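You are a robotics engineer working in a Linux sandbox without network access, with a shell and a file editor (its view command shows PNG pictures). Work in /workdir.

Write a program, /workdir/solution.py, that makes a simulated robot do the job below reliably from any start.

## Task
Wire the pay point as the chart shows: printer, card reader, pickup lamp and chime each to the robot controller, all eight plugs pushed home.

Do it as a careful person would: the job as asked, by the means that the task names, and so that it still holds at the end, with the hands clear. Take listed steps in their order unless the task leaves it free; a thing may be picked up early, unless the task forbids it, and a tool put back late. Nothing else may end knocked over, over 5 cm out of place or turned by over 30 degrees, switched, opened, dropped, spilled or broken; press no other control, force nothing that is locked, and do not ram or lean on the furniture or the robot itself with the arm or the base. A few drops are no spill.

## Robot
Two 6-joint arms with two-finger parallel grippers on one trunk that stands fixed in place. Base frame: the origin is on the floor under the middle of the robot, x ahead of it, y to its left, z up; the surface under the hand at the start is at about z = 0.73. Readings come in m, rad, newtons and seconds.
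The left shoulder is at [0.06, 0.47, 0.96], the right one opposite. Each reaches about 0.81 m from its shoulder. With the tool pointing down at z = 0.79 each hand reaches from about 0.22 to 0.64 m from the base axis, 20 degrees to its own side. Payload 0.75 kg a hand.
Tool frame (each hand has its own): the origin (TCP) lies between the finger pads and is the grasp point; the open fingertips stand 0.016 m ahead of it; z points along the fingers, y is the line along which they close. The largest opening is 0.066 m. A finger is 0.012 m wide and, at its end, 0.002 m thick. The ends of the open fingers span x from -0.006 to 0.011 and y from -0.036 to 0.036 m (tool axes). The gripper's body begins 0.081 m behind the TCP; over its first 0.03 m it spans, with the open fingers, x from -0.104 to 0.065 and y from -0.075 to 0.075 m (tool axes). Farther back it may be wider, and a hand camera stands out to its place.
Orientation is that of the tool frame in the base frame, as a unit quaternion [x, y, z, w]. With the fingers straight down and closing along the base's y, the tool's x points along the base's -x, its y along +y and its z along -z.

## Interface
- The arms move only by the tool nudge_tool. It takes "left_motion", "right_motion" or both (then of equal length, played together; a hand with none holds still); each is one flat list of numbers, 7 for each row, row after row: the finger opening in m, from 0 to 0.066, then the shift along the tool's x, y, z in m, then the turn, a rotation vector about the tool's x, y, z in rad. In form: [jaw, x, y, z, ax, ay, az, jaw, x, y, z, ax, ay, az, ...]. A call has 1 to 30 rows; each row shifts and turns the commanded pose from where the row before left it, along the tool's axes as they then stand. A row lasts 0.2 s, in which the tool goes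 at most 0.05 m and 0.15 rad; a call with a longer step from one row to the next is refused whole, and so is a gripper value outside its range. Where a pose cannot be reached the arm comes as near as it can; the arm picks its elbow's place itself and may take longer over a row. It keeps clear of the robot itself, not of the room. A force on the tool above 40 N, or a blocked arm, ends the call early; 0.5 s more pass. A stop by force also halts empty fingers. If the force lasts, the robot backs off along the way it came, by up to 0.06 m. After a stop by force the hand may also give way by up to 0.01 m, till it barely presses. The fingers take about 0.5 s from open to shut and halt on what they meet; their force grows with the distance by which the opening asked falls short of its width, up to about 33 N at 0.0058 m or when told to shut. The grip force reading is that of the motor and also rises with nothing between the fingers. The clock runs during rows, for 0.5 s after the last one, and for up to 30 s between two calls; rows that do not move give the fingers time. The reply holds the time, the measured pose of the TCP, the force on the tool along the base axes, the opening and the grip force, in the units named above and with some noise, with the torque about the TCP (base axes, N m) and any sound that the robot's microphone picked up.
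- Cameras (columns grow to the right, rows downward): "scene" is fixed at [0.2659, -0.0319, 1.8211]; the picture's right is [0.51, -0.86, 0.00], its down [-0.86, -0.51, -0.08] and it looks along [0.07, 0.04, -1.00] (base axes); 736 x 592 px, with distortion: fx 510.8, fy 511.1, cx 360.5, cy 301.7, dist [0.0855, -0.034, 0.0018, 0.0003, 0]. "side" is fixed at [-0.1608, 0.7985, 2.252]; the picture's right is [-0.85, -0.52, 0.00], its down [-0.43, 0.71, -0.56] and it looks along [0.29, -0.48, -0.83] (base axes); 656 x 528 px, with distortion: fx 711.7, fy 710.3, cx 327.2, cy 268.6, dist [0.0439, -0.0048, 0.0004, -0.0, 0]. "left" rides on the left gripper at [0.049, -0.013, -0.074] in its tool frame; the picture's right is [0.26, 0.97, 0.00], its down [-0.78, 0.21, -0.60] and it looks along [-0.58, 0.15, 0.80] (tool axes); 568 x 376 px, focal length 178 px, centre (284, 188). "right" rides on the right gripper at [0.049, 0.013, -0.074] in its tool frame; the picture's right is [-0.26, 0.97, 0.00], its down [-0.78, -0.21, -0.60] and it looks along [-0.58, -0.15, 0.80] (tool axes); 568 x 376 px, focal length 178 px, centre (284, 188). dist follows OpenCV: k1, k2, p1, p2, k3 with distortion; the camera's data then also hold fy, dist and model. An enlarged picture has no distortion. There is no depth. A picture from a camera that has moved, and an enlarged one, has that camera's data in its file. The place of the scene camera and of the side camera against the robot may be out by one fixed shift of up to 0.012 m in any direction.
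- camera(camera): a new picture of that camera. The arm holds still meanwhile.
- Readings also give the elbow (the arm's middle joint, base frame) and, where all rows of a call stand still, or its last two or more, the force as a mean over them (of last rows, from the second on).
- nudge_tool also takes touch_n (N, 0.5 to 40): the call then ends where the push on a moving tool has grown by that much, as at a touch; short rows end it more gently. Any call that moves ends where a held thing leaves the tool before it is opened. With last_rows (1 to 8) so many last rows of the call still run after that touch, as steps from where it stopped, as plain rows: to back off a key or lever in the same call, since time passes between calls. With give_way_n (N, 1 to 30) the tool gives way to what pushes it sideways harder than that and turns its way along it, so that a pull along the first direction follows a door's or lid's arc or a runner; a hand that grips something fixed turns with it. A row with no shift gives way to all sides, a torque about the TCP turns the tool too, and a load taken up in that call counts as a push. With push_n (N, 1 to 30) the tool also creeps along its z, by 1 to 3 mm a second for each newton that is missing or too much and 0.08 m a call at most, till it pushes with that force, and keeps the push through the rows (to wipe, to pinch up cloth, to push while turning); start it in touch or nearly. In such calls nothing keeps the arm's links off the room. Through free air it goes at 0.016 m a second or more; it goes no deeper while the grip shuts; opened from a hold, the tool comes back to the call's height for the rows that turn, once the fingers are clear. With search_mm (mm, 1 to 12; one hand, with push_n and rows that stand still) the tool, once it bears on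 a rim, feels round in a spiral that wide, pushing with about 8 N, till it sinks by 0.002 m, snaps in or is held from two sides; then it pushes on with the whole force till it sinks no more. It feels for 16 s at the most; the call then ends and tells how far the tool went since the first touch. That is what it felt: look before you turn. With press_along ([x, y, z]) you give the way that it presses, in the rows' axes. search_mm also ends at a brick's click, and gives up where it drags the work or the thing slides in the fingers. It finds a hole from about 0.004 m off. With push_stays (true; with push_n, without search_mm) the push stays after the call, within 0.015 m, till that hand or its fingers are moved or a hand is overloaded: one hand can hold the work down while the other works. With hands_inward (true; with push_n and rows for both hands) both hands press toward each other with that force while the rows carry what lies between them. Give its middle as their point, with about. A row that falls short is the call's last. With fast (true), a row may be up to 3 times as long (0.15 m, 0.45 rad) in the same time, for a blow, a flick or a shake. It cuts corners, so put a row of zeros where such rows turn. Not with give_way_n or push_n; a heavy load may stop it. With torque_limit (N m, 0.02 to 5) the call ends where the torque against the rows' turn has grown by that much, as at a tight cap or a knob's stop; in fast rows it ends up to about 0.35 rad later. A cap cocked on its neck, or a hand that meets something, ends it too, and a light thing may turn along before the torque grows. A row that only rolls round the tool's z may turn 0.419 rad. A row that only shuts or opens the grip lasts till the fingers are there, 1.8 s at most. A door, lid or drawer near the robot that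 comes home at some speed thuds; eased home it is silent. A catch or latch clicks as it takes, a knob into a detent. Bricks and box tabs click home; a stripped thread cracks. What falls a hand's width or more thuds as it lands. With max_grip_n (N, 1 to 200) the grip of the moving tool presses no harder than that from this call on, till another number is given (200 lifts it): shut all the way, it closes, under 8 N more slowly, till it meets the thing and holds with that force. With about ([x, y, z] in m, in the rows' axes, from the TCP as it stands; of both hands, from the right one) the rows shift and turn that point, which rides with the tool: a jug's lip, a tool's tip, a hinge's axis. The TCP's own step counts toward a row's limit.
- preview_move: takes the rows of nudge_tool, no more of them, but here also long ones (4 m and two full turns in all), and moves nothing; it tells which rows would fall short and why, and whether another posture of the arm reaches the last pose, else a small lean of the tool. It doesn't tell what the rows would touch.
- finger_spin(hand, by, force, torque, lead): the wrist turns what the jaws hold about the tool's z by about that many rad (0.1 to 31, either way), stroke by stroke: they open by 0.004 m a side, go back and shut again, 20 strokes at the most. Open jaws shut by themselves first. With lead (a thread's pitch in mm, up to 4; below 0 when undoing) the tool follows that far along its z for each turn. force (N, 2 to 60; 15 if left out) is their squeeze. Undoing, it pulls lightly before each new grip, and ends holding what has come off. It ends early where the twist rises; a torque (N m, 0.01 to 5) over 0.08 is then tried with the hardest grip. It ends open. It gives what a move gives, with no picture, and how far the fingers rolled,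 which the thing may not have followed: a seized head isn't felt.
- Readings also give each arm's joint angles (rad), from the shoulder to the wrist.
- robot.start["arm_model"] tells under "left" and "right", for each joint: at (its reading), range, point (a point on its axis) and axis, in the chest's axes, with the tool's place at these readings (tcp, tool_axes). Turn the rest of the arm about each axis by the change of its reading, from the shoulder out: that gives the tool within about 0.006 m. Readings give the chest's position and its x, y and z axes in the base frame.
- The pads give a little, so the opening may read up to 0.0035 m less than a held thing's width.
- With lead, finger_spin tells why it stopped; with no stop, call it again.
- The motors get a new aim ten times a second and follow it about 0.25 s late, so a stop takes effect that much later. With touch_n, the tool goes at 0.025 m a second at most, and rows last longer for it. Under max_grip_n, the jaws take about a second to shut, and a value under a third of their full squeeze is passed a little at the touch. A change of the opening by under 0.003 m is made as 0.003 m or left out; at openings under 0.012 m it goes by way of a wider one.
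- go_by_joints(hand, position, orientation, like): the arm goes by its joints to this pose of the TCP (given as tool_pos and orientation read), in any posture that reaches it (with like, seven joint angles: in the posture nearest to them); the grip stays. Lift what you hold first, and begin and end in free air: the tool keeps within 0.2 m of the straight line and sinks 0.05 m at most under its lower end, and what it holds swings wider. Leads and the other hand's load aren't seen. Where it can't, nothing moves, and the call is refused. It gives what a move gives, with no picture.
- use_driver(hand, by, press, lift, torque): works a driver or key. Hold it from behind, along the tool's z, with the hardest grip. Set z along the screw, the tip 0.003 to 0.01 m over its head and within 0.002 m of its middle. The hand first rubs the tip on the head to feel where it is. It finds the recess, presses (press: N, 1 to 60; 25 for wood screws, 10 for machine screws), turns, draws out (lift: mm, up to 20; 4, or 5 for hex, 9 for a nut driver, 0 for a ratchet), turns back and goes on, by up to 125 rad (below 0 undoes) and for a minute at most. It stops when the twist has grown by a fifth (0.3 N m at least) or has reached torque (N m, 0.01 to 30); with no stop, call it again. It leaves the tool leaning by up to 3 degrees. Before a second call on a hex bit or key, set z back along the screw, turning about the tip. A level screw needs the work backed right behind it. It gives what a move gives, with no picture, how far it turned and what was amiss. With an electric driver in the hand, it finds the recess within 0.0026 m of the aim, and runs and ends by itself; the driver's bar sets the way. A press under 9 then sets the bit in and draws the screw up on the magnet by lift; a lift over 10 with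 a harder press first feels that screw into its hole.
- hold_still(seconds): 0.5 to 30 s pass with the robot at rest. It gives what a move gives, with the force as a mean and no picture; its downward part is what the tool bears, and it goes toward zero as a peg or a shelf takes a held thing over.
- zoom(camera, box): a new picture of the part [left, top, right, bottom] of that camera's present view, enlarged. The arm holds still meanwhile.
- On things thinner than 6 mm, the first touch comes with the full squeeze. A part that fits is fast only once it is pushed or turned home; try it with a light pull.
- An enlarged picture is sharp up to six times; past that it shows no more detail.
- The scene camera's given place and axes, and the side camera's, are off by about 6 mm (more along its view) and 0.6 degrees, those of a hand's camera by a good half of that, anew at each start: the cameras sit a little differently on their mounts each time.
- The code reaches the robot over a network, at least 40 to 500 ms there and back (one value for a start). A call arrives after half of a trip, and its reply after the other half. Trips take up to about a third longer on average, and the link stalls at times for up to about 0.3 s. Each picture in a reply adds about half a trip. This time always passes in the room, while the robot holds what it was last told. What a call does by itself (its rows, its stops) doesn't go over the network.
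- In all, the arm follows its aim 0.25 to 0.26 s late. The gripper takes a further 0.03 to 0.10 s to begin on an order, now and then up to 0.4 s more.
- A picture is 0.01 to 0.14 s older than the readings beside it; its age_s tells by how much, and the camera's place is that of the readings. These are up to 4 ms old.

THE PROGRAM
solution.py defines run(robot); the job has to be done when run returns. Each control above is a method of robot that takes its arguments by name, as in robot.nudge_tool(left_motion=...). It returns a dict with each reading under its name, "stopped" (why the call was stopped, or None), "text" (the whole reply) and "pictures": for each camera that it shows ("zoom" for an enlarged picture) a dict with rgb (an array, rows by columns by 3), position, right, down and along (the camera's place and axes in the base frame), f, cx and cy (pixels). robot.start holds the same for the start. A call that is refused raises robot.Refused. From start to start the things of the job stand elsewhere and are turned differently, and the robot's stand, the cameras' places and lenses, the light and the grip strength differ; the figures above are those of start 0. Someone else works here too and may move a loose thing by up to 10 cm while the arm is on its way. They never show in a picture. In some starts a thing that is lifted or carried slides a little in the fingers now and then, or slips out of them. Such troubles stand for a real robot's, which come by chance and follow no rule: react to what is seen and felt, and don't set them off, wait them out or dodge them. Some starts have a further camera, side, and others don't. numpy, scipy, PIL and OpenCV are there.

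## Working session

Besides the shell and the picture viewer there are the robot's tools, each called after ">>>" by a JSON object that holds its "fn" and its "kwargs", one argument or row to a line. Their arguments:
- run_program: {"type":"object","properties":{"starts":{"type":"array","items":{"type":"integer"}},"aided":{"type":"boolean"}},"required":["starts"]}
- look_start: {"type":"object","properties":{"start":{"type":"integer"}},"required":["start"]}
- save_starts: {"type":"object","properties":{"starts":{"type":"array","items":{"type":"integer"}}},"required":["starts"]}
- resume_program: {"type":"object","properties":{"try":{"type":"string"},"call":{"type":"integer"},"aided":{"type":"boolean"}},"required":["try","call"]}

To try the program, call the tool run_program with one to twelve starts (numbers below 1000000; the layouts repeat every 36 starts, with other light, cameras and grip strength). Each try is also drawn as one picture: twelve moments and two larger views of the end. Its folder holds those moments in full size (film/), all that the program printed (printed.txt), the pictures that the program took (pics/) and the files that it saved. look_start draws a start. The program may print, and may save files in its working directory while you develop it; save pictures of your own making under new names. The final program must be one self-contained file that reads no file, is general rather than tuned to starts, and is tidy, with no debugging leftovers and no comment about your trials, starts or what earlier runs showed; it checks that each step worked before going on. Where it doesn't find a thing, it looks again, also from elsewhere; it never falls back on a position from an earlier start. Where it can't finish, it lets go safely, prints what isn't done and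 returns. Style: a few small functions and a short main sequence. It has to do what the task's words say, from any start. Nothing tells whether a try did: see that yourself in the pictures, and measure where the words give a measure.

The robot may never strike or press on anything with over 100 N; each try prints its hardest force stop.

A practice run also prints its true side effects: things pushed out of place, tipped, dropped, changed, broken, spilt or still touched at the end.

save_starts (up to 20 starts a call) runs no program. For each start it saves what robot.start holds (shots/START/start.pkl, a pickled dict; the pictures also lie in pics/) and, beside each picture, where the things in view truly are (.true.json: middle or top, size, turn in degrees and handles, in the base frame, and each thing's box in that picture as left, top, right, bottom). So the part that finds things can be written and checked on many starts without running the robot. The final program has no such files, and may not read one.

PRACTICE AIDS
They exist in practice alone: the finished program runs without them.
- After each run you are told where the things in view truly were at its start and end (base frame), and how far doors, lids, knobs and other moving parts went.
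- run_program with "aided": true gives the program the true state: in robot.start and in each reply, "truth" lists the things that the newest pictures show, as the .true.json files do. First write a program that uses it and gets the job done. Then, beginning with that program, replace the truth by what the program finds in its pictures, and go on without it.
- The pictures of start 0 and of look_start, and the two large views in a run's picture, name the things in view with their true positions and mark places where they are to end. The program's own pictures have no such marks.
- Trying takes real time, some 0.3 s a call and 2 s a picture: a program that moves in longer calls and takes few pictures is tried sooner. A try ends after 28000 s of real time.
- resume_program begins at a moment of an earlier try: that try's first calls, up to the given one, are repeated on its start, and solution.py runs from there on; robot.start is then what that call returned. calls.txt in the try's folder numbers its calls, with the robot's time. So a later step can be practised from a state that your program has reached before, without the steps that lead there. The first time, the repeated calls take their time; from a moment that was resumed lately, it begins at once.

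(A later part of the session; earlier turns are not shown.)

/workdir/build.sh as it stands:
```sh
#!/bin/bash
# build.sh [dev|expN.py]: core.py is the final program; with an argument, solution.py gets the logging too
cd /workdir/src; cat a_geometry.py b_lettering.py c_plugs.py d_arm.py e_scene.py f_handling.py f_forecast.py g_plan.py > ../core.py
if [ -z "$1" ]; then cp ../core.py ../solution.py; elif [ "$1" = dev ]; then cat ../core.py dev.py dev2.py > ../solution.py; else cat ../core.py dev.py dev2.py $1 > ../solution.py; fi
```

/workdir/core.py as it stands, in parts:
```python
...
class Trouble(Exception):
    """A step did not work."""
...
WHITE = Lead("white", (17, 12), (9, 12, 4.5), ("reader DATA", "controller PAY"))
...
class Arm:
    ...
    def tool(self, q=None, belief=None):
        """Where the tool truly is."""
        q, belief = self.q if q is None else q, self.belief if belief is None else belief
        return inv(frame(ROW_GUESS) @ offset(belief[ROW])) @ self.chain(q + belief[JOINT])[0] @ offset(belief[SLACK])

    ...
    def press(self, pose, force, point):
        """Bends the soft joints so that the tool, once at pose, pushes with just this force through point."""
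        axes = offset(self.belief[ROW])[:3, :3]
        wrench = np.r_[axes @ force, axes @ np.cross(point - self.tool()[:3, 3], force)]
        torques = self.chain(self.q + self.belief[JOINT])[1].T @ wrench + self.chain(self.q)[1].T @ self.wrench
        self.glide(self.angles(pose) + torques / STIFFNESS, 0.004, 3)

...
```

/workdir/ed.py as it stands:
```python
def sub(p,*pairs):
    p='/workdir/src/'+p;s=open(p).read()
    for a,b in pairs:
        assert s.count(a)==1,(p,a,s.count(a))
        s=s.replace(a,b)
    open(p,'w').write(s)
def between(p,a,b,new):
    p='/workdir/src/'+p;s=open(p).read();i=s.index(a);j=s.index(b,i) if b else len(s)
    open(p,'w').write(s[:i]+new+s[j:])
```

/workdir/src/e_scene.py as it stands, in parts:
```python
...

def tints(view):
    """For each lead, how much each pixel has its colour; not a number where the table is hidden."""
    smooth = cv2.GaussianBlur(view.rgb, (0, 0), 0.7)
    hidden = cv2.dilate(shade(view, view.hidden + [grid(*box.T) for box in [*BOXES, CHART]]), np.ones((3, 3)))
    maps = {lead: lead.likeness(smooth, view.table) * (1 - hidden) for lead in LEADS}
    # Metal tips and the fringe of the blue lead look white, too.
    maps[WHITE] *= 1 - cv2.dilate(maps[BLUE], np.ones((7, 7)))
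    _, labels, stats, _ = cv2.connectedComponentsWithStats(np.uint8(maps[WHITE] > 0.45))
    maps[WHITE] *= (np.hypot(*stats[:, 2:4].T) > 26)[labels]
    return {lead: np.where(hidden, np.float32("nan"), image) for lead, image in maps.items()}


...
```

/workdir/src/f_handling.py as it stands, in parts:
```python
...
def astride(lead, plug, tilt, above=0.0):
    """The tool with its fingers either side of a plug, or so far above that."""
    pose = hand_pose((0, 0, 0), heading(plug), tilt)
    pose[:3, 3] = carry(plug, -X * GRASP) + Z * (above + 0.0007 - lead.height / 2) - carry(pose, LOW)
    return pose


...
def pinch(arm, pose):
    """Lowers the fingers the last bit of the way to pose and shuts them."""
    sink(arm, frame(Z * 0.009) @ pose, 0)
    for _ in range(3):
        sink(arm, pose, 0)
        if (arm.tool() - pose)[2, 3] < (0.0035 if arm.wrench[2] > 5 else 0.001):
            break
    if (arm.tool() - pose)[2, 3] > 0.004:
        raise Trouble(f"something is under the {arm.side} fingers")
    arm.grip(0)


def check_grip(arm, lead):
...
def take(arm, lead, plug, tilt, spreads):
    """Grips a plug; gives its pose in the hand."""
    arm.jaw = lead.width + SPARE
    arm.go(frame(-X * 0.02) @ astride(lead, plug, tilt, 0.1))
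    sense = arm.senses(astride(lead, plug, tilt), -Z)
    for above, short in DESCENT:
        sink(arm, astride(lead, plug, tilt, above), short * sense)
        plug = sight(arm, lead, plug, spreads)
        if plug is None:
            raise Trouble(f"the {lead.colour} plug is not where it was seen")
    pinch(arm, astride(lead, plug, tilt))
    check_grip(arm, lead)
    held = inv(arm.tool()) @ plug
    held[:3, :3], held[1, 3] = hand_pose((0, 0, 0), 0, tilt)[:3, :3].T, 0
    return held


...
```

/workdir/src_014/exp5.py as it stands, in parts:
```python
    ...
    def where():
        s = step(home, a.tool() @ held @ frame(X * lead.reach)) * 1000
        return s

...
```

```bash
cd /workdir && cat src/dev.py src/dev2.py; for f in t10.py t23.py t24.py t16.py t12.py ld.py sh.sh lg.sh; do echo "=== $f"; cat $f; done
```

```text
import pickle, time
np.set_printoptions(precision=2, suppress=True, linewidth=200)
LOG = []
TEXT = []
say = print
def print(*a):
    TEXT.append(" ".join(str(x) for x in a))


class Spy:
    def __init__(s, robot):
        s.robot, s.start, s.Refused, s.n, s.truth = robot, robot.start, robot.Refused, 0, robot.start.get("truth")

    def __getattr__(s, name):
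        def call(**k):
            r = getattr(s.robot, name)(**k)
            s.n += 1
            if r.get("truth"): s.truth = r["truth"]
            LOG.append(dict(n=s.n, call=name, args=k, reply={a: b for a, b in r.items() if a != "pictures"}))
            if r.get("stopped"): print("   STOP", s.n, r["stopped"][:110])
            h = [l for l in r["text"].split("\n") if l.startswith("heard")]
            if h: print("   HEARD", s.n, name, h)
            return r
        return call


def note(**k):
    LOG.append(k)


_look = Arm.look
def look(self, point, times, tag=""):
    tag = ("again" if 0.19 < abs(point[1] - self.middle) < 0.25 else "survey") if times == 1.8 else tag
    v = _look(self, point, times)
    note(view=self.robot.n, tag=tag, side=self.side, jpg=cv2.imencode('.jpg', v.rgb.astype(np.uint8), [cv2.IMWRITE_JPEG_QUALITY, 97, cv2.IMWRITE_JPEG_SAMPLING_FACTOR, cv2.IMWRITE_JPEG_SAMPLING_FACTOR_444])[1], lens=v.lens, q=v.q, pose=v.pose, tool=self.tool(v.q), belief=self.belief.copy(), cov=self.cov.copy(), mount=self.mount, width=self.width, hidden=v.hidden, table=v.table, truth=self.robot.truth)
    v.note = LOG[-1]
    return v
Arm.look = look
_locate = Arm.locate
def locate(self, v):
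    before = v.pose; t = time.time()
    ok = _locate(self, v)
    d = step(self.tool(v.q), before @ inv(offset(self.belief[MOUNT]) @ self.mount))
    print("   locate", self.side, self.robot.n, ok, d[:3] * 1000, np.degrees(d[3:]), "%.1fs" % (time.time() - t))
    v.note.update(pose=v.pose, tool=self.tool(v.q), belief=self.belief.copy(), ok=ok)
    return ok
Arm.locate = locate


main = run
def run(robot):
    import traceback
    try:
        main(Spy(robot))
    except Exception:
        say(traceback.format_exc()[-600:]); print(traceback.format_exc())
    say(*[t for t in TEXT if t.startswith(("All eight", "Not plugged", "Nothing"))], sum(t.startswith("=====") for t in TEXT), "steps", sum(t.startswith("Starting") for t in TEXT), "troubles")
    pickle.dump(LOG, open("log.pkl", "wb"))
    open("log.txt", "w").write("\n".join(TEXT) + "\n")


def wrap(obj, name, after=None, before=None):
    f = getattr(obj, name) if obj else globals()[name]
    def g(*a, **k):
        if before: before(*a, **k)
        r = f(*a, **k)
        if after: after(r, *a, **k)
        return r
    if obj: setattr(obj, name, g)
    else: globals()[name] = g

def P(p): return "None" if p is None else "(%d %d %d)" % (p[0, 3] * 1000, p[1, 3] * 1000, np.degrees(heading(p)))

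def state(i, tag):
    a = i.arm
    print("  %s n%d tip" % (tag, a.robot.n), i.tip() * 1000, "rot", step(i.home, a.tool() @ i.held)[3:].round(3) * 1000, "F", a.wrench[:3], "w %.1f" % (a.width * 1000), "slip", (step(i.first, i.held) * 1000)[[0, 2, 4]].round(1))

def _fit(r, view, lead, pose, spread):
    n = getattr(view, "note", None)
    if n is not None:
        n.setdefault("fits", []).append((lead.colour, pose, spread, r[0], float(r[1])))
        if view.lens[0, 0] > 500: print("   fit", n.get("view"), lead.colour, "%.2f" % r[1], (step(pose, r[0]) * 1000).round(1))
wrap(None, "fit_plug", _fit)
wrap(None, "pinch", lambda r, a, pose: print("  pinched n%d" % a.robot.n, "miss", (a.tool() - pose)[:3, 3] * 1000, "w %.1f" % (a.width * 1000), "grip", a.reply[a.side + "_grip_force"]))
wrap(Insertion, "line_up", lambda r, i: state(i, "lined"))
wrap(Insertion, "enter", lambda r, i: state(i, "entered %s" % r))
wrap(Insertion, "lean", lambda r, i, d, f: state(i, "lean %d" % f))
wrap(Insertion, "look", lambda r, i, **k: state(i, "looked"))
T = lambda a: "n%d t%d %s" % (a.robot.n, a.reply["time_s"], a.side)
for _n in ("plug_in", "push_again"):
    wrap(None, _n, before=lambda a, lead, plug, tilt, s, _n=_n: print("=====", _n, T(a), lead.colour, P(plug), s, "tilt %d" % np.degrees(tilt), "q", a.joints(astride(lead, home(s), tilt))))
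wrap(None, "relay", before=lambda a, lead, plug, tilt, s: print("===== relay", T(a), lead.colour, P(plug), P(s), "tilt %d" % np.degrees(tilt)))
wrap(None, "tug", before=lambda a, pose, shift: print("===== tug", T(a), P(pose), shift))
wrap(Wiring, "draw_out", before=lambda w, lead, s: print("DRAW", s, P(w.loose.get(s))))
wrap(Wiring, "share_out", lambda r, w: print("PILE", *sorted(a.colour[0] + ">" + b.colour[0] for a, b in w.forecast.pile), "rest %.2f" % w.forecast.rest(w.forecast.layout, w.forecast.pile)))
wrap(None, "inspect", lambda r, a, lead, s: print("  INSPECT n%d" % a.robot.n, s, None if r is None else (step(home(s), r) * 1000).round(1)))
wrap(Wiring, "survey", lambda r, w: print("SURVEY n%d" % w.arms[0].robot.n, " ".join(l.colour[0] + ":" + "".join(P(p) + "C" * w.scene.covered(l, p) for p in w.scene.plugs[l]) for l in LEADS)))
wrap(None, "calibrate", lambda r, a: print("CAL", a.side, "row", (ROW_GUESS + a.belief[ROW][:3]) * 1000, "mount", a.belief[MOUNT][:3] * 1000))
=== t10.py
# t10.py run starts [survey index] : scene model against the truth
from ld import *
import core as S,sys,time
from core import *
run=int(sys.argv[1]);ims=[]
COL=dict(blue=(0,0,255),green=(0,160,0),white=(200,0,200),red=(255,0,0))
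for item in sys.argv[2].split(','):
    s,k=(list(map(int,item.split(':')))+[0])[:2]
    L=load(run,s);R=views(L,'survey')[4*k:4*k+4];V=[mk(r,S) for r in R]
    for v,r in zip(V,R): v.hidden=[carry(r['tool'],finger(sd,r['width']+0.001,75)) for sd in (-1,1)]
    if run==12:
        import geo
        class R_: start=geo.start(s)
        F=globals().setdefault('F',Faces())
        for v,r in zip(V,R):
            a=Arm(R_,r['side'],F);a.belief,a.cov,a.mount=r['belief'].copy(),r['cov'].copy(),r['mount'];a.located_at=r['q']+1;a.locate(v)
            v.hidden=[carry(a.tool(v.q),finger(sd,r['width']+0.001,75)) for sd in (-1,1)]
    t=time.time();sc=Scene(V);t1=time.time()-t
    res=0.0015;corner=np.array([0.1,0.66,0.003]);size=(880,280)
    im=np.zeros((size[1],size[0],3),np.float32);w=np.zeros(im.shape[:2],np.float32)+1e-6
    for v,m in sc.views:
        ok=v.flatten((1-shade(v,v.hidden)).astype(np.float32),corner,-Y*res,-X*res,size)
        d=np.exp(-((corner[1]-np.arange(size[0])*res-v.pose[1,3])/0.08)**2)+1e-20
        ok=ok*d*1e20**0;ok=np.where(ok>0,ok+1e-5,0);im+=v.flatten(v.rgb,corner,-Y*res,-X*res,size)*ok[...,None];w+=ok
    im=(im/w[...,None]).clip(0,255).astype(np.uint8);px=lambda p:tuple(((corner-p)[1::-1]/res*16).round().astype(int).tolist())
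    truth={(t['name'],*t['centre']):t for r in R for t in (r['truth'] or []) if 'plug' in t['name']}
    B=inv(frame(ROW_GUESS)@offset(R[-1]['belief'][ROW]));out=[]
    for lead in LEADS:
        t=time.time();C=sc.cable(lead);t2=time.time()-t
        for c in C: cv2.circle(im,px(carry(c,-X*.014)),10,(255,255,0),-1,cv2.LINE_AA,4)
        T=[t for t in truth.values() if t['name'].startswith(lead.colour) and t['centre'][2]<0.755];e=[]
        for P in sc.plugs[lead]:
            cov=sc.covered(lead,P)
            cv2.arrowedLine(im,px(carry(P,-X*.03)),px(carry(P,X*.02)),(0,0,0) if not cov else (255,0,255),1+cov,cv2.LINE_AA,4,0.3)
            c=carry(P,X*(lead.reach-0.04)/2)
            if T:
                t=min(T,key=lambda t:norm(carry(B,t['centre'])-c));d=(c-carry(B,t['centre']))[:2]*1000
                e.append('%d,%d,%d%s'%(*d,(np.degrees(np.arctan2(P[1,0],P[0,0]))-t['yaw']-90+180)%360-180,'C'*cov+''.join(o.colour[0] for o in LEADS if cov and o is not lead and (sc.shows(o,carry(P,grid(np.arange(-26,-4,3),np.arange(-19,19,3),np.arange(-4,40,3))*MM))>0.5).sum()>5)))
        out.append('%s %d/%d %s'%(lead.colour[0],len(sc.plugs[lead]),len(T),' '.join(e)))
    print(item,*out,'%.1fs %.1fs'%(t1,t2),sep=' | ')
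    ims.append(lab(im,item))
show(ims[:8],2,0.88)
=== t23.py
# how strongly the cables show in the survey pictures
from ld import *
import core as S,sys,glob
from core import *
for d in sorted(glob.glob('runs/01[456]_*/log.pkl')):
    run,s=int(d[5:8]),int(d.split('start')[1].split('/')[0])
    R=views(load(run,s),'survey')[:4];out=[]
    for r in (R[0],R[2]):
        v=mk(r,S);m=tints(v);o=[]
        for l in LEADS:
            t=np.nan_to_num(m[l]);ridge=(t>=cv2.dilate(t,np.ones((1,5))))|(t>=cv2.dilate(t,np.ones((5,1))))
            thin=cv2.dilate(cv2.morphologyEx(np.uint8(t>0.25),cv2.MORPH_OPEN,np.ones((7,7))),np.ones((5,5)))==0
            x=t[ridge&thin&(t>0.15)];o.append('%.2f'%np.median(x) if len(x)>60 else ' -- ')
        out.append(r['side'][0]+' '+' '.join(o)+' T%s'%np.round(v.table).astype(int))
    print(run,s,*sorted(out))
=== t24.py
# height and force at the pinch
from ld import *
import core as S,sys,geo,glob,collections
from core import *
class R_: start=geo.start(0)
rows=[]
for d in sorted(sum([glob.glob('runs/%03d_*/log.pkl'%int(r)) for r in sys.argv[1].split(',')],[])):
    run,s=int(d[5:8]),int(d.split('start')[1].split('/')[0]);L=load(run,s)
    A={k:Arm(R_,k,None) for k in('left','right')};prev={};fit=None;presses=0
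    for r in L:
        if 'view' in r:
            A[r['side']].belief=r['belief'];presses=0
            fit=(r['fits'][-1] if 'fits' in r and r['tag']=='' else None)
        if r.get('call')=='nudge_tool':
            side=[k for k in A if k+'_motion' in r['args']][0];x=A[side];jaw=r['args'][side+'_motion'][0];presses+=1
            if jaw==0 and prev.get(side,(1,))[0]>0:
                x.read(prev[side][1]);z=carry(x.tool(),LOW)[2];F=x.wrench[2];x.read(r['reply'])
                lead=fit and [l for l in LEADS if l.colour==fit[0]][0]
                rows.append((s,r['n'],fit[0] if fit else 'cable',(carry(fit[3],-X*GRASP)[2]-lead.height/2)*1000 if fit else 0,z*1000,F,norm(x.wrench[:3]),x.wrench[2],bool(r['reply']['stopped']),presses))
            prev[side]=jaw,r['reply']
for c in('blue','white','red','green','cable'):
    T=np.array([r[3:] for r in rows if r[2]==c],float);print(c,len(T),'plug bottom z',np.percentile(T[:,0],[0,10,50,90,100]),'low z',np.percentile(T[:,1],[0,10,50,90,100]),'Fz',np.percentile(T[:,2],[10,50,90,100]))
T=np.array([r[3:] for r in rows],float)
for a,b in((-9,2),(2,3.5),(3.5,5),(5,8),(8,12),(12,50)):
    m=(T[:,2]>=a)&(T[:,2]<b)
    if m.any(): print('Fz',a,b,m.sum(),'low z',np.percentile(T[m,1],[10,50,90]),'|F| after',np.percentile(T[m,3],[10,50,90,100]),'stops',T[m,5].sum())
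=== t16.py
# layering by vision
from ld import *
import core as S,sys,glob,itertools,time
from core import *
def score(sc,top,bottom):
    turns=np.linspace(0,np.pi,24,endpoint=False)
    steps=(np.c_[np.cos(turns),np.sin(turns)][:,None]*np.arange(7,14,2)[:,None]).reshape(-1,2)
    out=[]
    for view,maps in sc.views:
        upper,lower=maps[top],maps[bottom]
        near=[cv2.dilate(np.nan_to_num(m),np.ones((k,k)))>0.5 for m,k in((upper,13 if top is WHITE else 1),(lower,17))]
        px=np.argwhere(near[0]&near[1]&(lower<0.3))
        if not len(px): out.append(0);continue
        sides=[sample(np.nan_to_num(lower),px[:,None,::-1]+s*steps).reshape(len(px),24,-1).mean(-1) for s in(-1,1)]
        out.append(int((np.minimum(*sides).max(1)-lower[tuple(px.T)]>0.45).sum()))
    return out
for run,s in [(14,x) for x in (39,43,52,57,59,64,66,68,56,58,63,37)]+[(13,0),(13,5)]:
    L=load(run,s);R=views(L,'survey')[:4];V=[mk(r,S) for r in R];sc=Scene(V);t=time.time()
    print(s,*['%s>%s %s'%(a.colour[0],b.colour[0],r) for a,b in itertools.permutations(LEADS,2) for r in [score(sc,a,b)] if any(r)],'%.1f'%(time.time()-t))
=== t12.py
# offline planner check on logged first surveys: t12.py run start[:survey],...
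from ld import *
import core as S,sys,time,geo
from core import *
F=Faces()
def P(p): return "None" if p is None else "(%d %d %d)" % (p[0, 3] * 1000, p[1, 3] * 1000, np.degrees(heading(p)))
S.plug_in=lambda a,l,p,t,s: print('      plug_in',a.side,P(p),s,int(np.degrees(t)))
S.relay=lambda a,l,p,t,s: print('      relay',a.side,P(p),P(s),int(np.degrees(t)))
S.tug=lambda a,p,s: print('      tug',a.side,P(p),s)
Wiring.use=lambda w,a:a;Wiring.check=lambda *a:None
def setup(run,item):
    s,k=(list(map(int,item.split(':')))+[0])[:2]
    class R_: start=geo.start(0)
    R=views(load(run,s),'survey')[4*k:4*k+4];V=[mk(r,S) for r in R];arms=[]
    for k in (0,2):
        r=R[k];a=Arm(R_,r['side'],F);a.belief,a.cov,a.mount=r['belief'].copy(),r['cov'].copy(),r['mount'];arms.append(a)
    w=Wiring(arms);w.scene=Scene(V);return w
def story(f,layout,pile):
    out=[]
    while True:
        M=[(f.move(layout,pile,i,j,g),i,j,g) for i,h in enumerate(HOMES) for j,g in enumerate(h) if layout[i][j]!=g]
        if not M: return ' '.join(out)
        c,i,j,g=min(M);seen=[];rest=f.rest;f.rest=lambda l,p:seen.append((l,p)) or 0
        now=f.move(layout,pile,i,j,g);f.rest=rest;layout,pile=seen[0]
        out.append(LEADS[i].colour[0]+'LR'[j]+('(%.1f)'%now if now>0.05 else ''))
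if __name__=='__main__':
  for item in sys.argv[2].split(','):
    w=setup(int(sys.argv[1]),item);t=time.time();w.share_out();f=w.forecast
    O=sorted([(c,n,s,a) for l in LEADS for s in l.sockets for c,n,a in w.options(l,s)],key=lambda o:o[0])
    print(item,'%.1fs'%(time.time()-t),*sorted(a.colour[0]+'>'+b.colour[0] for a,b in f.pile),'|',story(f,f.layout,f.pile),'|',*['%s %s %.2f;'%(o[1],o[2].replace('controller ','').split()[-1]+'p'*('printer' in o[2]),o[0]) for o in O[:4]],end='')
    t=time.time()
    try:O[0][3]()
    except Trouble as e: print(e)
    if time.time()-t>3: print('        %.1fs'%(time.time()-t))
=== ld.py
import pickle,glob,numpy as np,cv2
from mont import mont
np.set_printoptions(precision=2,suppress=True,linewidth=200)
class Rec(dict):
    def __missing__(s,k):
        if k=='rgb': return cv2.imdecode(s['jpg'],1)
        raise KeyError(k)
def load(run,s): return [Rec(r) for r in pickle.load(open(f'/workdir/runs/{run:03d}_start{s}/log.pkl','rb'))]
def views(L,tag=None,side=None): return [r for r in L if 'view' in r and (tag is None or r['tag']==tag) and (side is None or r['side']==side)]
def show(ims,cols,sc=1.0,fn='v/a.png'): cv2.imwrite('/workdir/'+fn,mont([np.ascontiguousarray(i[...,::-1]).astype(np.uint8) for i in ims],cols,sc))
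def lab(i,t,rot=False):
    i=np.ascontiguousarray(i[::-1,::-1] if rot else i).astype(np.uint8).copy();cv2.putText(i,str(t),(4,16),0,0.55,(255,0,255),1,cv2.LINE_AA);return i
def mk(r,S):
    v=S.View.__new__(S.View);v.rgb=r['rgb'].astype(np.float32);v.grey=v.rgb.mean(2);v.pose=r['pose'].copy();v.lens=r['lens'];v.q=r['q'];v.note={};v.table=r.get('table');v.hidden=r.get('hidden',[]);return v
=== sh.sh
#!/bin/bash
# sh.sh run start : short story
./lg.sh $1 $2 '=====|SURVEY|Starting|force|pop|thud|left the|blocked|entered False' 170 | sed 's/ q \[.*//; s/Starting over with this step/!!/; s/===== //; s/controller //; s/SURVEY n[0-9]*/   /; s/ t[0-9]* / /; s/ rot .*//; s/[bgwr]: //g; s/ r:$//; s/right /R /; s/left /L /' | cut -c1-${3:-120}
=== lg.sh
#!/bin/bash
# lg.sh run start regex
sed -e "s/np.float64//g; s/array//g; s/'stops so far[^']*'//; s/'stopped in row[^']*'//; s/[(),']//g; s/  */ /g; s/\[ /[/g; s/ \]/]/g; s/\[\]//" runs/$(printf %03d $1)_start$2/log.txt | grep -E "${3:-.}" | cut -c1-${4:-200}
```

```bash
cd /workdir && cp -r src src_016 && python t10.py 16 111:0,135:0,124:0,129:0,130:0,109:0,128:0,115:0 > /tmp/before.txt; cat /tmp/before.txt; python - <<'E'
from ed import *
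sub('e_scene.py',
('''def tints(view):''','''def boost(image):
    """Scales a map of one colour so that the cable, which may be faint in it, shows in full."""
    thin = cv2.morphologyEx(image, cv2.MORPH_TOPHAT, np.ones((7, 7)))
    crest = thin[(thin > 0.2) & (thin >= np.minimum(cv2.dilate(thin, np.ones((1, 5))), cv2.dilate(thin, np.ones((5, 1)))))]
    return np.minimum(image / max(np.median(crest), 0.35), 1) if len(crest) > 80 else image


def tints(view):'''),
('''    return {lead: np.where(hidden, np.float32("nan"), image) for lead, image in maps.items()}''',
'''    return {lead: np.where(hidden, np.float32("nan"), image if lead is WHITE else boost(image)) for lead, image in maps.items()}'''))
E
./build.sh dev; python t10.py 16 111:0,135:0,124:0,129:0,130:0,109:0,128:0,115:0
```

```text
111:0 | b 2/0  | g 2/0  | w 2/0  | r 1/0  | 2.8s 0.0s
135:0 | b 2/0  | g 2/0  | w 2/0  | r 2/0  | 3.0s 0.0s
124:0 | b 2/0  | g 2/0  | w 2/0  | r 2/0  | 2.9s 0.1s
129:0 | b 2/0  | g 2/0  | w 2/0  | r 2/0  | 3.4s 0.0s
130:0 | b 2/0  | g 2/0  | w 2/0  | r 2/0  | 3.0s 0.1s
109:0 | b 2/0  | g 2/0  | w 2/0  | r 2/0  | 2.8s 0.1s
128:0 | b 2/0  | g 2/0  | w 2/0  | r 2/0  | 3.5s 0.0s
115:0 | b 2/0  | g 2/0  | w 2/0  | r 2/0  | 2.7s 0.1s
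111:0 | b 2/0  | g 2/0  | w 2/0  | r 2/0  | 2.9s 0.0s
135:0 | b 2/0  | g 2/0  | w 2/0  | r 2/0  | 3.1s 0.0s
124:0 | b 2/0  | g 2/0  | w 2/0  | r 2/0  | 2.7s 0.1s
129:0 | b 2/0  | g 2/0  | w 2/0  | r 2/0  | 3.1s 0.1s
130:0 | b 2/0  | g 2/0  | w 2/0  | r 2/0  | 3.0s 0.1s
109:0 | b 2/0  | g 2/0  | w 2/0  | r 2/0  | 2.8s 0.1s
128:0 | b 2/0  | g 2/0  | w 2/0  | r 2/0  | 3.4s 0.1s
115:0 | b 2/0  | g 2/0  | w 2/0  | r 2/0  | 2.7s 0.1s
```

View /workdir/v/a.png

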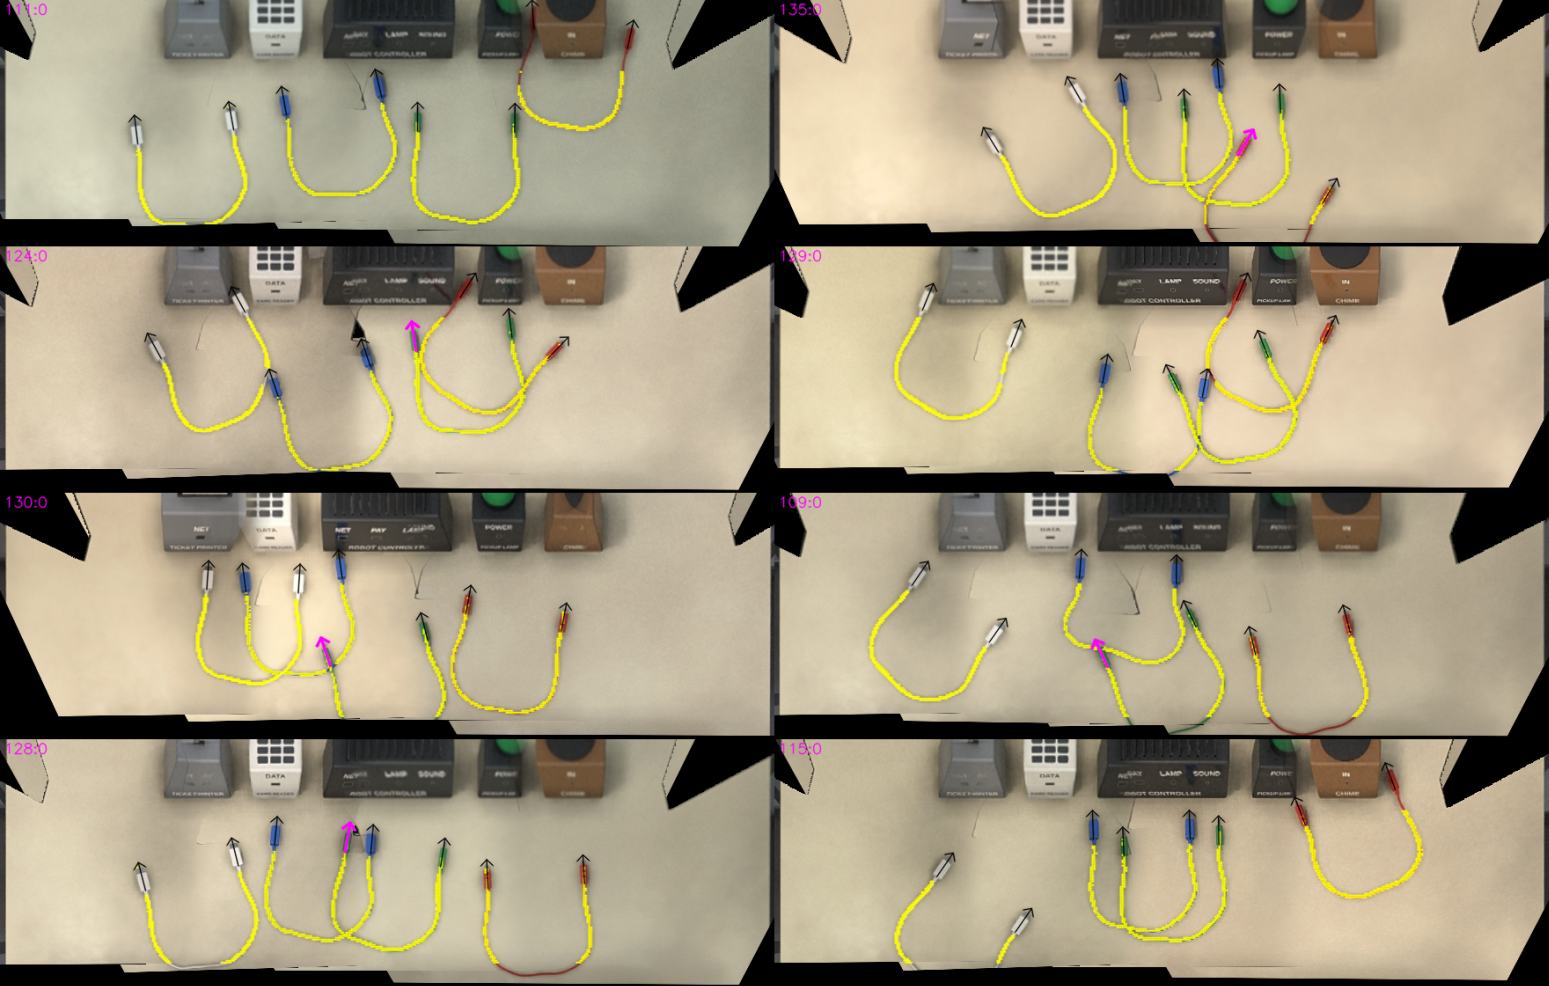

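```bash
cd /workdir && python t12.py 16 111,135,124,129,130,109,128,115 2>&1 | cut -c1-220; python t16.py | cut -c1-250; python t24.py 15,16
```

```text
111 11.8s w>b | bR gL wR(0.2) bL(0.4) rL(0.1) wL(2.0) rR gR(0.9) | free LAMP -3.00; free POWER -3.00; move PAY -1.61; move NETp -1.54;      tug right (-76 -234 -160) [-0.08  0.06  0.  ]
135 14.6s b>w g>b r>g w>b | gL wL bL(1.2) bR wR(0.5) rL(0.5) gR(0.4) rR | plug SOUND 0.00; plug DATA 0.00; move SOUND 0.59; move DATA 0.63;      plug_in right (-71 -38 3) controller SOUND 22
124 10.5s b>w r>g | bR bL gR(0.4) wR(0.6) wL(2.0) rR(1.5) gL(0.2) rL(0.6) | free PAY -3.00; free LAMP -3.00; move NETp -1.64; move IN -1.30;      tug left (-72 211 -160) [-0.12  0.06  0.  ]
129 8.4s g>b r>g | gL(0.7) bL(0.2) bR wR(0.6) wL(2.0) rL(0.2) gR(0.4) rR(0.7) | free DATA -3.00; free LAMP -3.00; move PAY -1.15; move NETp -0.87;      tug left (-72 441 150) [-0.12  0.    0.  ]
130 14.5s g>b w>b | bR rR(0.1) gR(0.3) gL wR wL(0.8) bL(0.2) rL(0.8) | move DATA -0.11; plug NET 0.00; plug POWER 0.00; move LAMP 0.37;      relay left (-34 306 -4) (-200 251 0) 10
109 16.4s g>b | bR gR(0.2) wR(0.2) rL(1.2) gL(1.0) wL bL(0.6) rR(1.7) | move LAMP -1.88; move POWER -0.65; free LAMP -0.08; move NET -0.03;      relay right (-146 -152 13) (-200 -26 0) 10
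128 13.7s g>b w>b | rL(0.1) rR gR(1.5) gL(2.0) bR(0.2) wR(0.3) bL(0.4) wL(1.9) | move LAMP -1.71; move IN -0.79; move DATA -0.74; move POWER -0.06;      relay right (-124 -169 2) (-200 -116 0) 10
115 9.4s g>b | gR(0.1) gL(0.7) wR(0.1) wL bL(0.6) bR(2.0) rL(0.6) rR(1.9) | free LAMP -3.00; free POWER -3.00; move IN -1.48; move DATA -1.14;      tug right (-76 -251 -170) [-0.08  0.06  0.  ]
39 0.1
43 g>b [24, 0, 23, 0] 0.1
52 b>w [1, 0, 2, 4] r>g [21, 7, 0, 0] 0.1
57 b>g [0, 0, 1, 0] g>b [15, 9, 15, 0] r>g [11, 9, 0, 0] 0.1
59 g>b [15, 18, 20, 0] 0.1
64 g>r [11, 5, 0, 0] w>b [0, 8, 0, 0] 0.1
66 b>g [18, 0, 28, 0] 0.1
68 b>g [1, 4, 0, 0] g>b [17, 15, 18, 0] 0.1
56 b>g [2, 0, 0, 0] g>b [20, 0, 22, 0] 0.1
58 b>g [1, 0, 0, 0] g>b [19, 0, 23, 33] w>b [0, 0, 22, 28] 0.1
63 b>g [1, 4, 0, 0] g>b [16, 15, 16, 0] r>g [20, 13, 19, 0] 0.1
37 g>b [6, 0, 4, 0] 0.1
0 r>g [17, 10, 0, 0] 0.1
5 w>b [28, 0, 23, 0] r>g [14, 12, 15, 0] 0.1
blue 40 plug bottom z [-2.39 -1.88 -0.42  0.28  2.02] low z [0.71 0.85 1.41 1.87 2.19] Fz [1.8  4.75 8.2  9.8 ]
white 51 plug bottom z [0.47 0.75 1.13 1.63 2.79] low z [0.48 1.11 1.68 2.82 4.13] Fz [0.5 1.4 3.9 6.4]
red 42 plug bottom z [-2.61 -1.77 -0.76 -0.21  0.4 ] low z [0.46 0.76 1.35 1.89 2.33] Fz [ 1.78  5.75 10.6  15.9 ]
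green 33 plug bottom z [-2.86 -2.65 -1.78 -0.75  0.4 ] low z [0.36 0.49 1.23 1.94 3.48] Fz [ 4.16  6.7  10.14 28.9 ]
cable 26 plug bottom z [0. 0. 0. 0. 0.] low z [0.8  1.02 1.5  2.14 3.73] Fz [ 0.95  2.95  6.55 11.7 ]
Fz -9 2 55 low z [0.93 1.57 2.73] |F| after [1.14 2.57 4.42 7.77] stops 0.0
Fz 2 3.5 29 low z [0.89 1.35 1.73] |F| after [1.88 3.13 5.35 6.85] stops 0.0
Fz 3.5 5 28 low z [0.78 1.14 1.68] |F| after [2.85 4.73 6.95 7.79] stops 0.0
Fz 5 8 49 low z [0.78 1.42 2.07] |F| after [ 4.44  6.39  9.6  10.96] stops 1.0
Fz 8 12 27 low z [0.86 1.48 2.29] |F| after [ 5.21  8.36 11.32 14.31] stops 0.0
Fz 12 50 4 low z [1.18 1.63 1.99] |F| after [ 5.5  12.46 14.55 14.61] stops 1.0
```

```bash
cd /workdir && ./lg.sh 16 124 'STOP|=====' 200; ./lg.sh 16 130 'STOP' 200; cat cl.py
```

```text
===== tug n27 t68 left -72 211 -160 [-0.12 0.06 0.]
===== tug n52 t132 right -153 -103 -120 [-0.12 0. 0.]
===== relay n75 t195 left white -96 298 21 -200 116 0 tilt 10
===== relay n104 t267 right red -61 -111 -18 -130 -26 0 tilt 10
===== relay n134 t329 right green -25 -207 7 -95 -317 0 tilt 26
 STOP 146 stopped in row 1 right hand: the force on the tool passed its limit at 40 N the readings are from after the
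===== relay n155 t390 right green -47 -44 7 -95 -138 0 tilt 10
===== relay n184 t462 right blue -76 38 17 -130 78 0 tilt 22
===== plug_in n213 t552 left blue -134 88 39 controller NET tilt 32 q [0.88 1.06 0.87 -0.52 0.95 1.1]
===== plug_in n268 t661 left blue -128 194 9 printer NET tilt 22 q [0.45 0.61 1.71 -0.33 0.54 0.69]
===== relay n323 t769 left white -114 200 -1 -130 56 0 tilt 10
===== plug_in n351 t849 right green -24 -207 4 chime IN tilt 26 q [0.28 0.53 1.9 -0.45 0.35 0.58]
===== plug_in n401 t948 left white -96 368 48 reader DATA tilt 32 q [0.73 0.76 1.46 -0.66 0.63 1.19]
===== plug_in n460 t1074 right red -153 -255 -17 lamp POWER tilt 22 q [0.54 0.66 1.6 -0.4 0.62 0.75]
===== plug_in n510 t1155 right green -95 -131 26 controller SOUND tilt 22 q [0.72 0.86 1.22 -0.39 0.86 0.87]
 STOP 522 stopped in row 1 right hand: the force on the tool passed its limit at 41 N the readings are from after the
 STOP 538 stopped in row 3 right hand: it sank and bears again or is held from two sides; the commanded pose is now t
===== plug_in n564 t1250 right red -130 -18 16 controller LAMP tilt 22 q [0.79 0.99 0.94 -0.38 1.01 0.89]
 STOP 591 stopped in row 3 right hand: it sank and bears again or is held from two sides; the commanded pose is now t
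===== plug_in n607 t1338 right white -125 45 -13 controller PAY tilt 38 q [0.93 1.06 0.9 -0.74 0.92 1.24]
 STOP 115 stopped in row 3 left hand: it sank and bears again or is held from two sides; the commanded pose is now th
 STOP 166 stopped in row 3 right hand: it sank and bears again or is held from two sides; the commanded pose is now t
 STOP 211 stopped in row 3 right hand: it sank and bears again or is held from two sides; the commanded pose is now t
 STOP 325 stopped in row 1 right hand: the force on the tool passed its limit at 40 N the readings are from after the
 STOP 343 stopped in row 3 right hand: it sank and bears again or is held from two sides; the commanded pose is now t
 STOP 440 stopped in row 3 left hand: it sank and bears again or is held from two sides; the commanded pose is now th
 STOP 521 stopped in row 3 left hand: it sank and bears again or is held from two sides; the commanded pose is now th
# cl.py run start a b : calls with tool pose in the row frame
from ld import *
import core as S,sys,geo
from core import *
run,s,a,b=map(int,sys.argv[1:5]);L=load(run,s)
class R_: start=geo.start(s%36)
A={k:Arm(R_,k,None) for k in('left','right')}
for r in L:
    if 'view' in r: A[r['side']].belief=r['belief']
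    if r.get('call')=='nudge_tool' and a<=r['n']<=b:
        side=[k for k in A if k+'_motion' in r['args']][0];x=A[side];x.read(r['reply']);T=x.tool();rows=np.reshape(r['args'][side+'_motion'],(-1,7))
        print(r['n'],'t%d'%r['reply']['time_s'],side[0],len(rows),'low',(carry(T,LOW)*1000).round(0),'hd %d tilt %d'%(np.degrees(np.arctan2(-T[0,1],T[1,1])),np.degrees(np.arccos(-T[2,2]))),'q',x.q[2:5].round(2),'F',x.wrench[:3].round(0),'w%.0f'%(x.width*1000),(r['reply']['stopped'] or '')[:60])
```

```bash
cd /workdir && python cl.py 16 124 140 150; python cl.py 16 124 516 526;  python cl.py 16 130 319 329; ./lg.sh 16 124 'fit 14[0-9]|fit 13[6-9]|pinched n14' 200
```

```text
142 t373 r 3 low [ -40. -209.    7.] hd 8 tilt 26 q [ 1.82 -0.6   0.35] F [-2. -2.  2.] w30 
143 t374 r 2 low [ -40. -209.    2.] hd 8 tilt 25 q [ 1.82 -0.6   0.34] F [-7. -3. 10.] w30 
144 t375 r 2 low [ -39. -209.    1.] hd 8 tilt 26 q [ 1.82 -0.63  0.34] F [-13.  -5.  18.] w30 
145 t376 r 2 low [ -39. -208.    1.] hd 8 tilt 26 q [ 1.82 -0.63  0.34] F [-16.  -7.  26.] w29 
146 t378 r 3 low [ -39. -214.    2.] hd 8 tilt 26 q [ 1.82 -0.64  0.34] F [-2. -1.  1.] w36 stopped in row 1 (right hand): the force on the tool passed 
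147 t379 r 6 low [ -50. -214.   45.] hd 8 tilt 25 q [ 1.87 -0.52  0.43] F [ 2.  0. -2.] w47 
148 t385 r 26 low [-210.  -77.  335.] hd 14 tilt 2 q [ 1.07 -0.08  1.78] F [-2. -2. -1.] w66 
150 t390 r 20 low [-193. -343.  352.] hd 14 tilt 1 q [ 1.63 -0.03  1.69] F [1. 0. 1.] w66 
518 t1182 r 2 low [-111. -140.    7.] hd 28 tilt 22 q [ 1.89 -0.28  0.35] F [-1. -1.  1.] w30 
519 t1183 r 2 low [-110. -140.    2.] hd 28 tilt 21 q [ 1.88 -0.27  0.34] F [-7. -4. 10.] w30 
520 t1184 r 2 low [-110. -140.    2.] hd 27 tilt 21 q [ 1.88 -0.3   0.34] F [-12.  -6.  17.] w30 
521 t1185 r 2 low [-110. -140.    2.] hd 27 tilt 22 q [ 1.89 -0.29  0.33] F [-16. -10.  29.] w30 
522 t1186 r 3 low [-103. -144.    2.] hd 27 tilt 23 q [ 1.89 -0.29  0.31] F [2. 1. 3.] w11 stopped in row 1 (right hand): the force on the tool passed 
523 t1188 r 6 low [-135. -164.    4.] hd 27 tilt 21 q [ 2.03 -0.38  0.27] F [ 2.  0. -3.] w11 
524 t1190 r 7 low [-139. -167.   70.] hd 26 tilt 21 q [ 2.04 -0.24  0.44] F [-1.  0. -1.] w11 
526 t1196 r 25 low [-83. -78.  86.] hd 0 tilt 23 q [ 1.51 -0.46  0.83] F [-2. -2. -0.] w11 
321 t678 r 3 low [-150.   16.   10.] hd 81 tilt 37 q [1.23 0.66 0.49] F [-2. -2.  1.] w30 
322 t679 r 2 low [-147.   16.    2.] hd 81 tilt 38 q [1.23 0.67 0.46] F [-2. -3.  3.] w30 
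323 t680 r 2 low [-147.   16.    2.] hd 81 tilt 38 q [1.23 0.68 0.48] F [-3. -4.  4.] w30 
324 t681 r 2 low [-147.   17.    2.] hd 81 tilt 38 q [1.22 0.67 0.48] F [-4. -6.  7.] w30 
325 t682 r 3 low [-150.   20.    2.] hd 81 tilt 38 q [1.22 0.68 0.47] F [-1. -1.  2.] w11 stopped in row 1 (right hand): the force on the tool passed 
326 t684 r 8 low [-160.  -16.    3.] hd 81 tilt 37 q [1.41 0.83 0.44] F [ 2.  2. -2.] w11 
327 t685 r 2 low [-155.  -15.    9.] hd 81 tilt 38 q [1.41 0.85 0.43] F [ 2.  2. -1.] w11 
328 t687 r 7 low [-155.  -14.   72.] hd 82 tilt 38 q [1.43 0.67 0.52] F [ 2.  3. -2.] w11 
 fit 138 green 0.98 [2.3 -0.5 -1.4 -14.1 -65.7 13.8]
 fit 141 green 0.97 [0.9 0.4 -0.4 -5.2 -25.8 4.]
```

```bash
cd /workdir && python - <<'E'
from ed import *
sub('f_handling.py',
('''    """Lowers the fingers the last bit of the way to pose and shuts them."""''','''    """Lowers the fingers the last bit of the way to pose and shuts them, without bearing on the table."""'''),
('''(0.0035 if arm.wrench[2] > 5 else 0.001)''','''(0.0035 if arm.wrench[2] > 4 else 0.001)'''),
('''        raise Trouble(f"something is under the {arm.side} fingers")
''','''        raise Trouble(f"something is under the {arm.side} fingers")
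    if arm.wrench[2] > 4:
        arm.press(arm.tool(), Z, arm.tool()[:3, 3])
'''),
('''    pinch(arm, astride(lead, plug, tilt))
''','''    pinch(arm, astride(lead, plug, tilt, max(lead.height / 2 + 0.0008 - plug[2, 3], 0)))
'''))
E
./build.sh dev; python -c "import solution"
```

```text
(no output)
```

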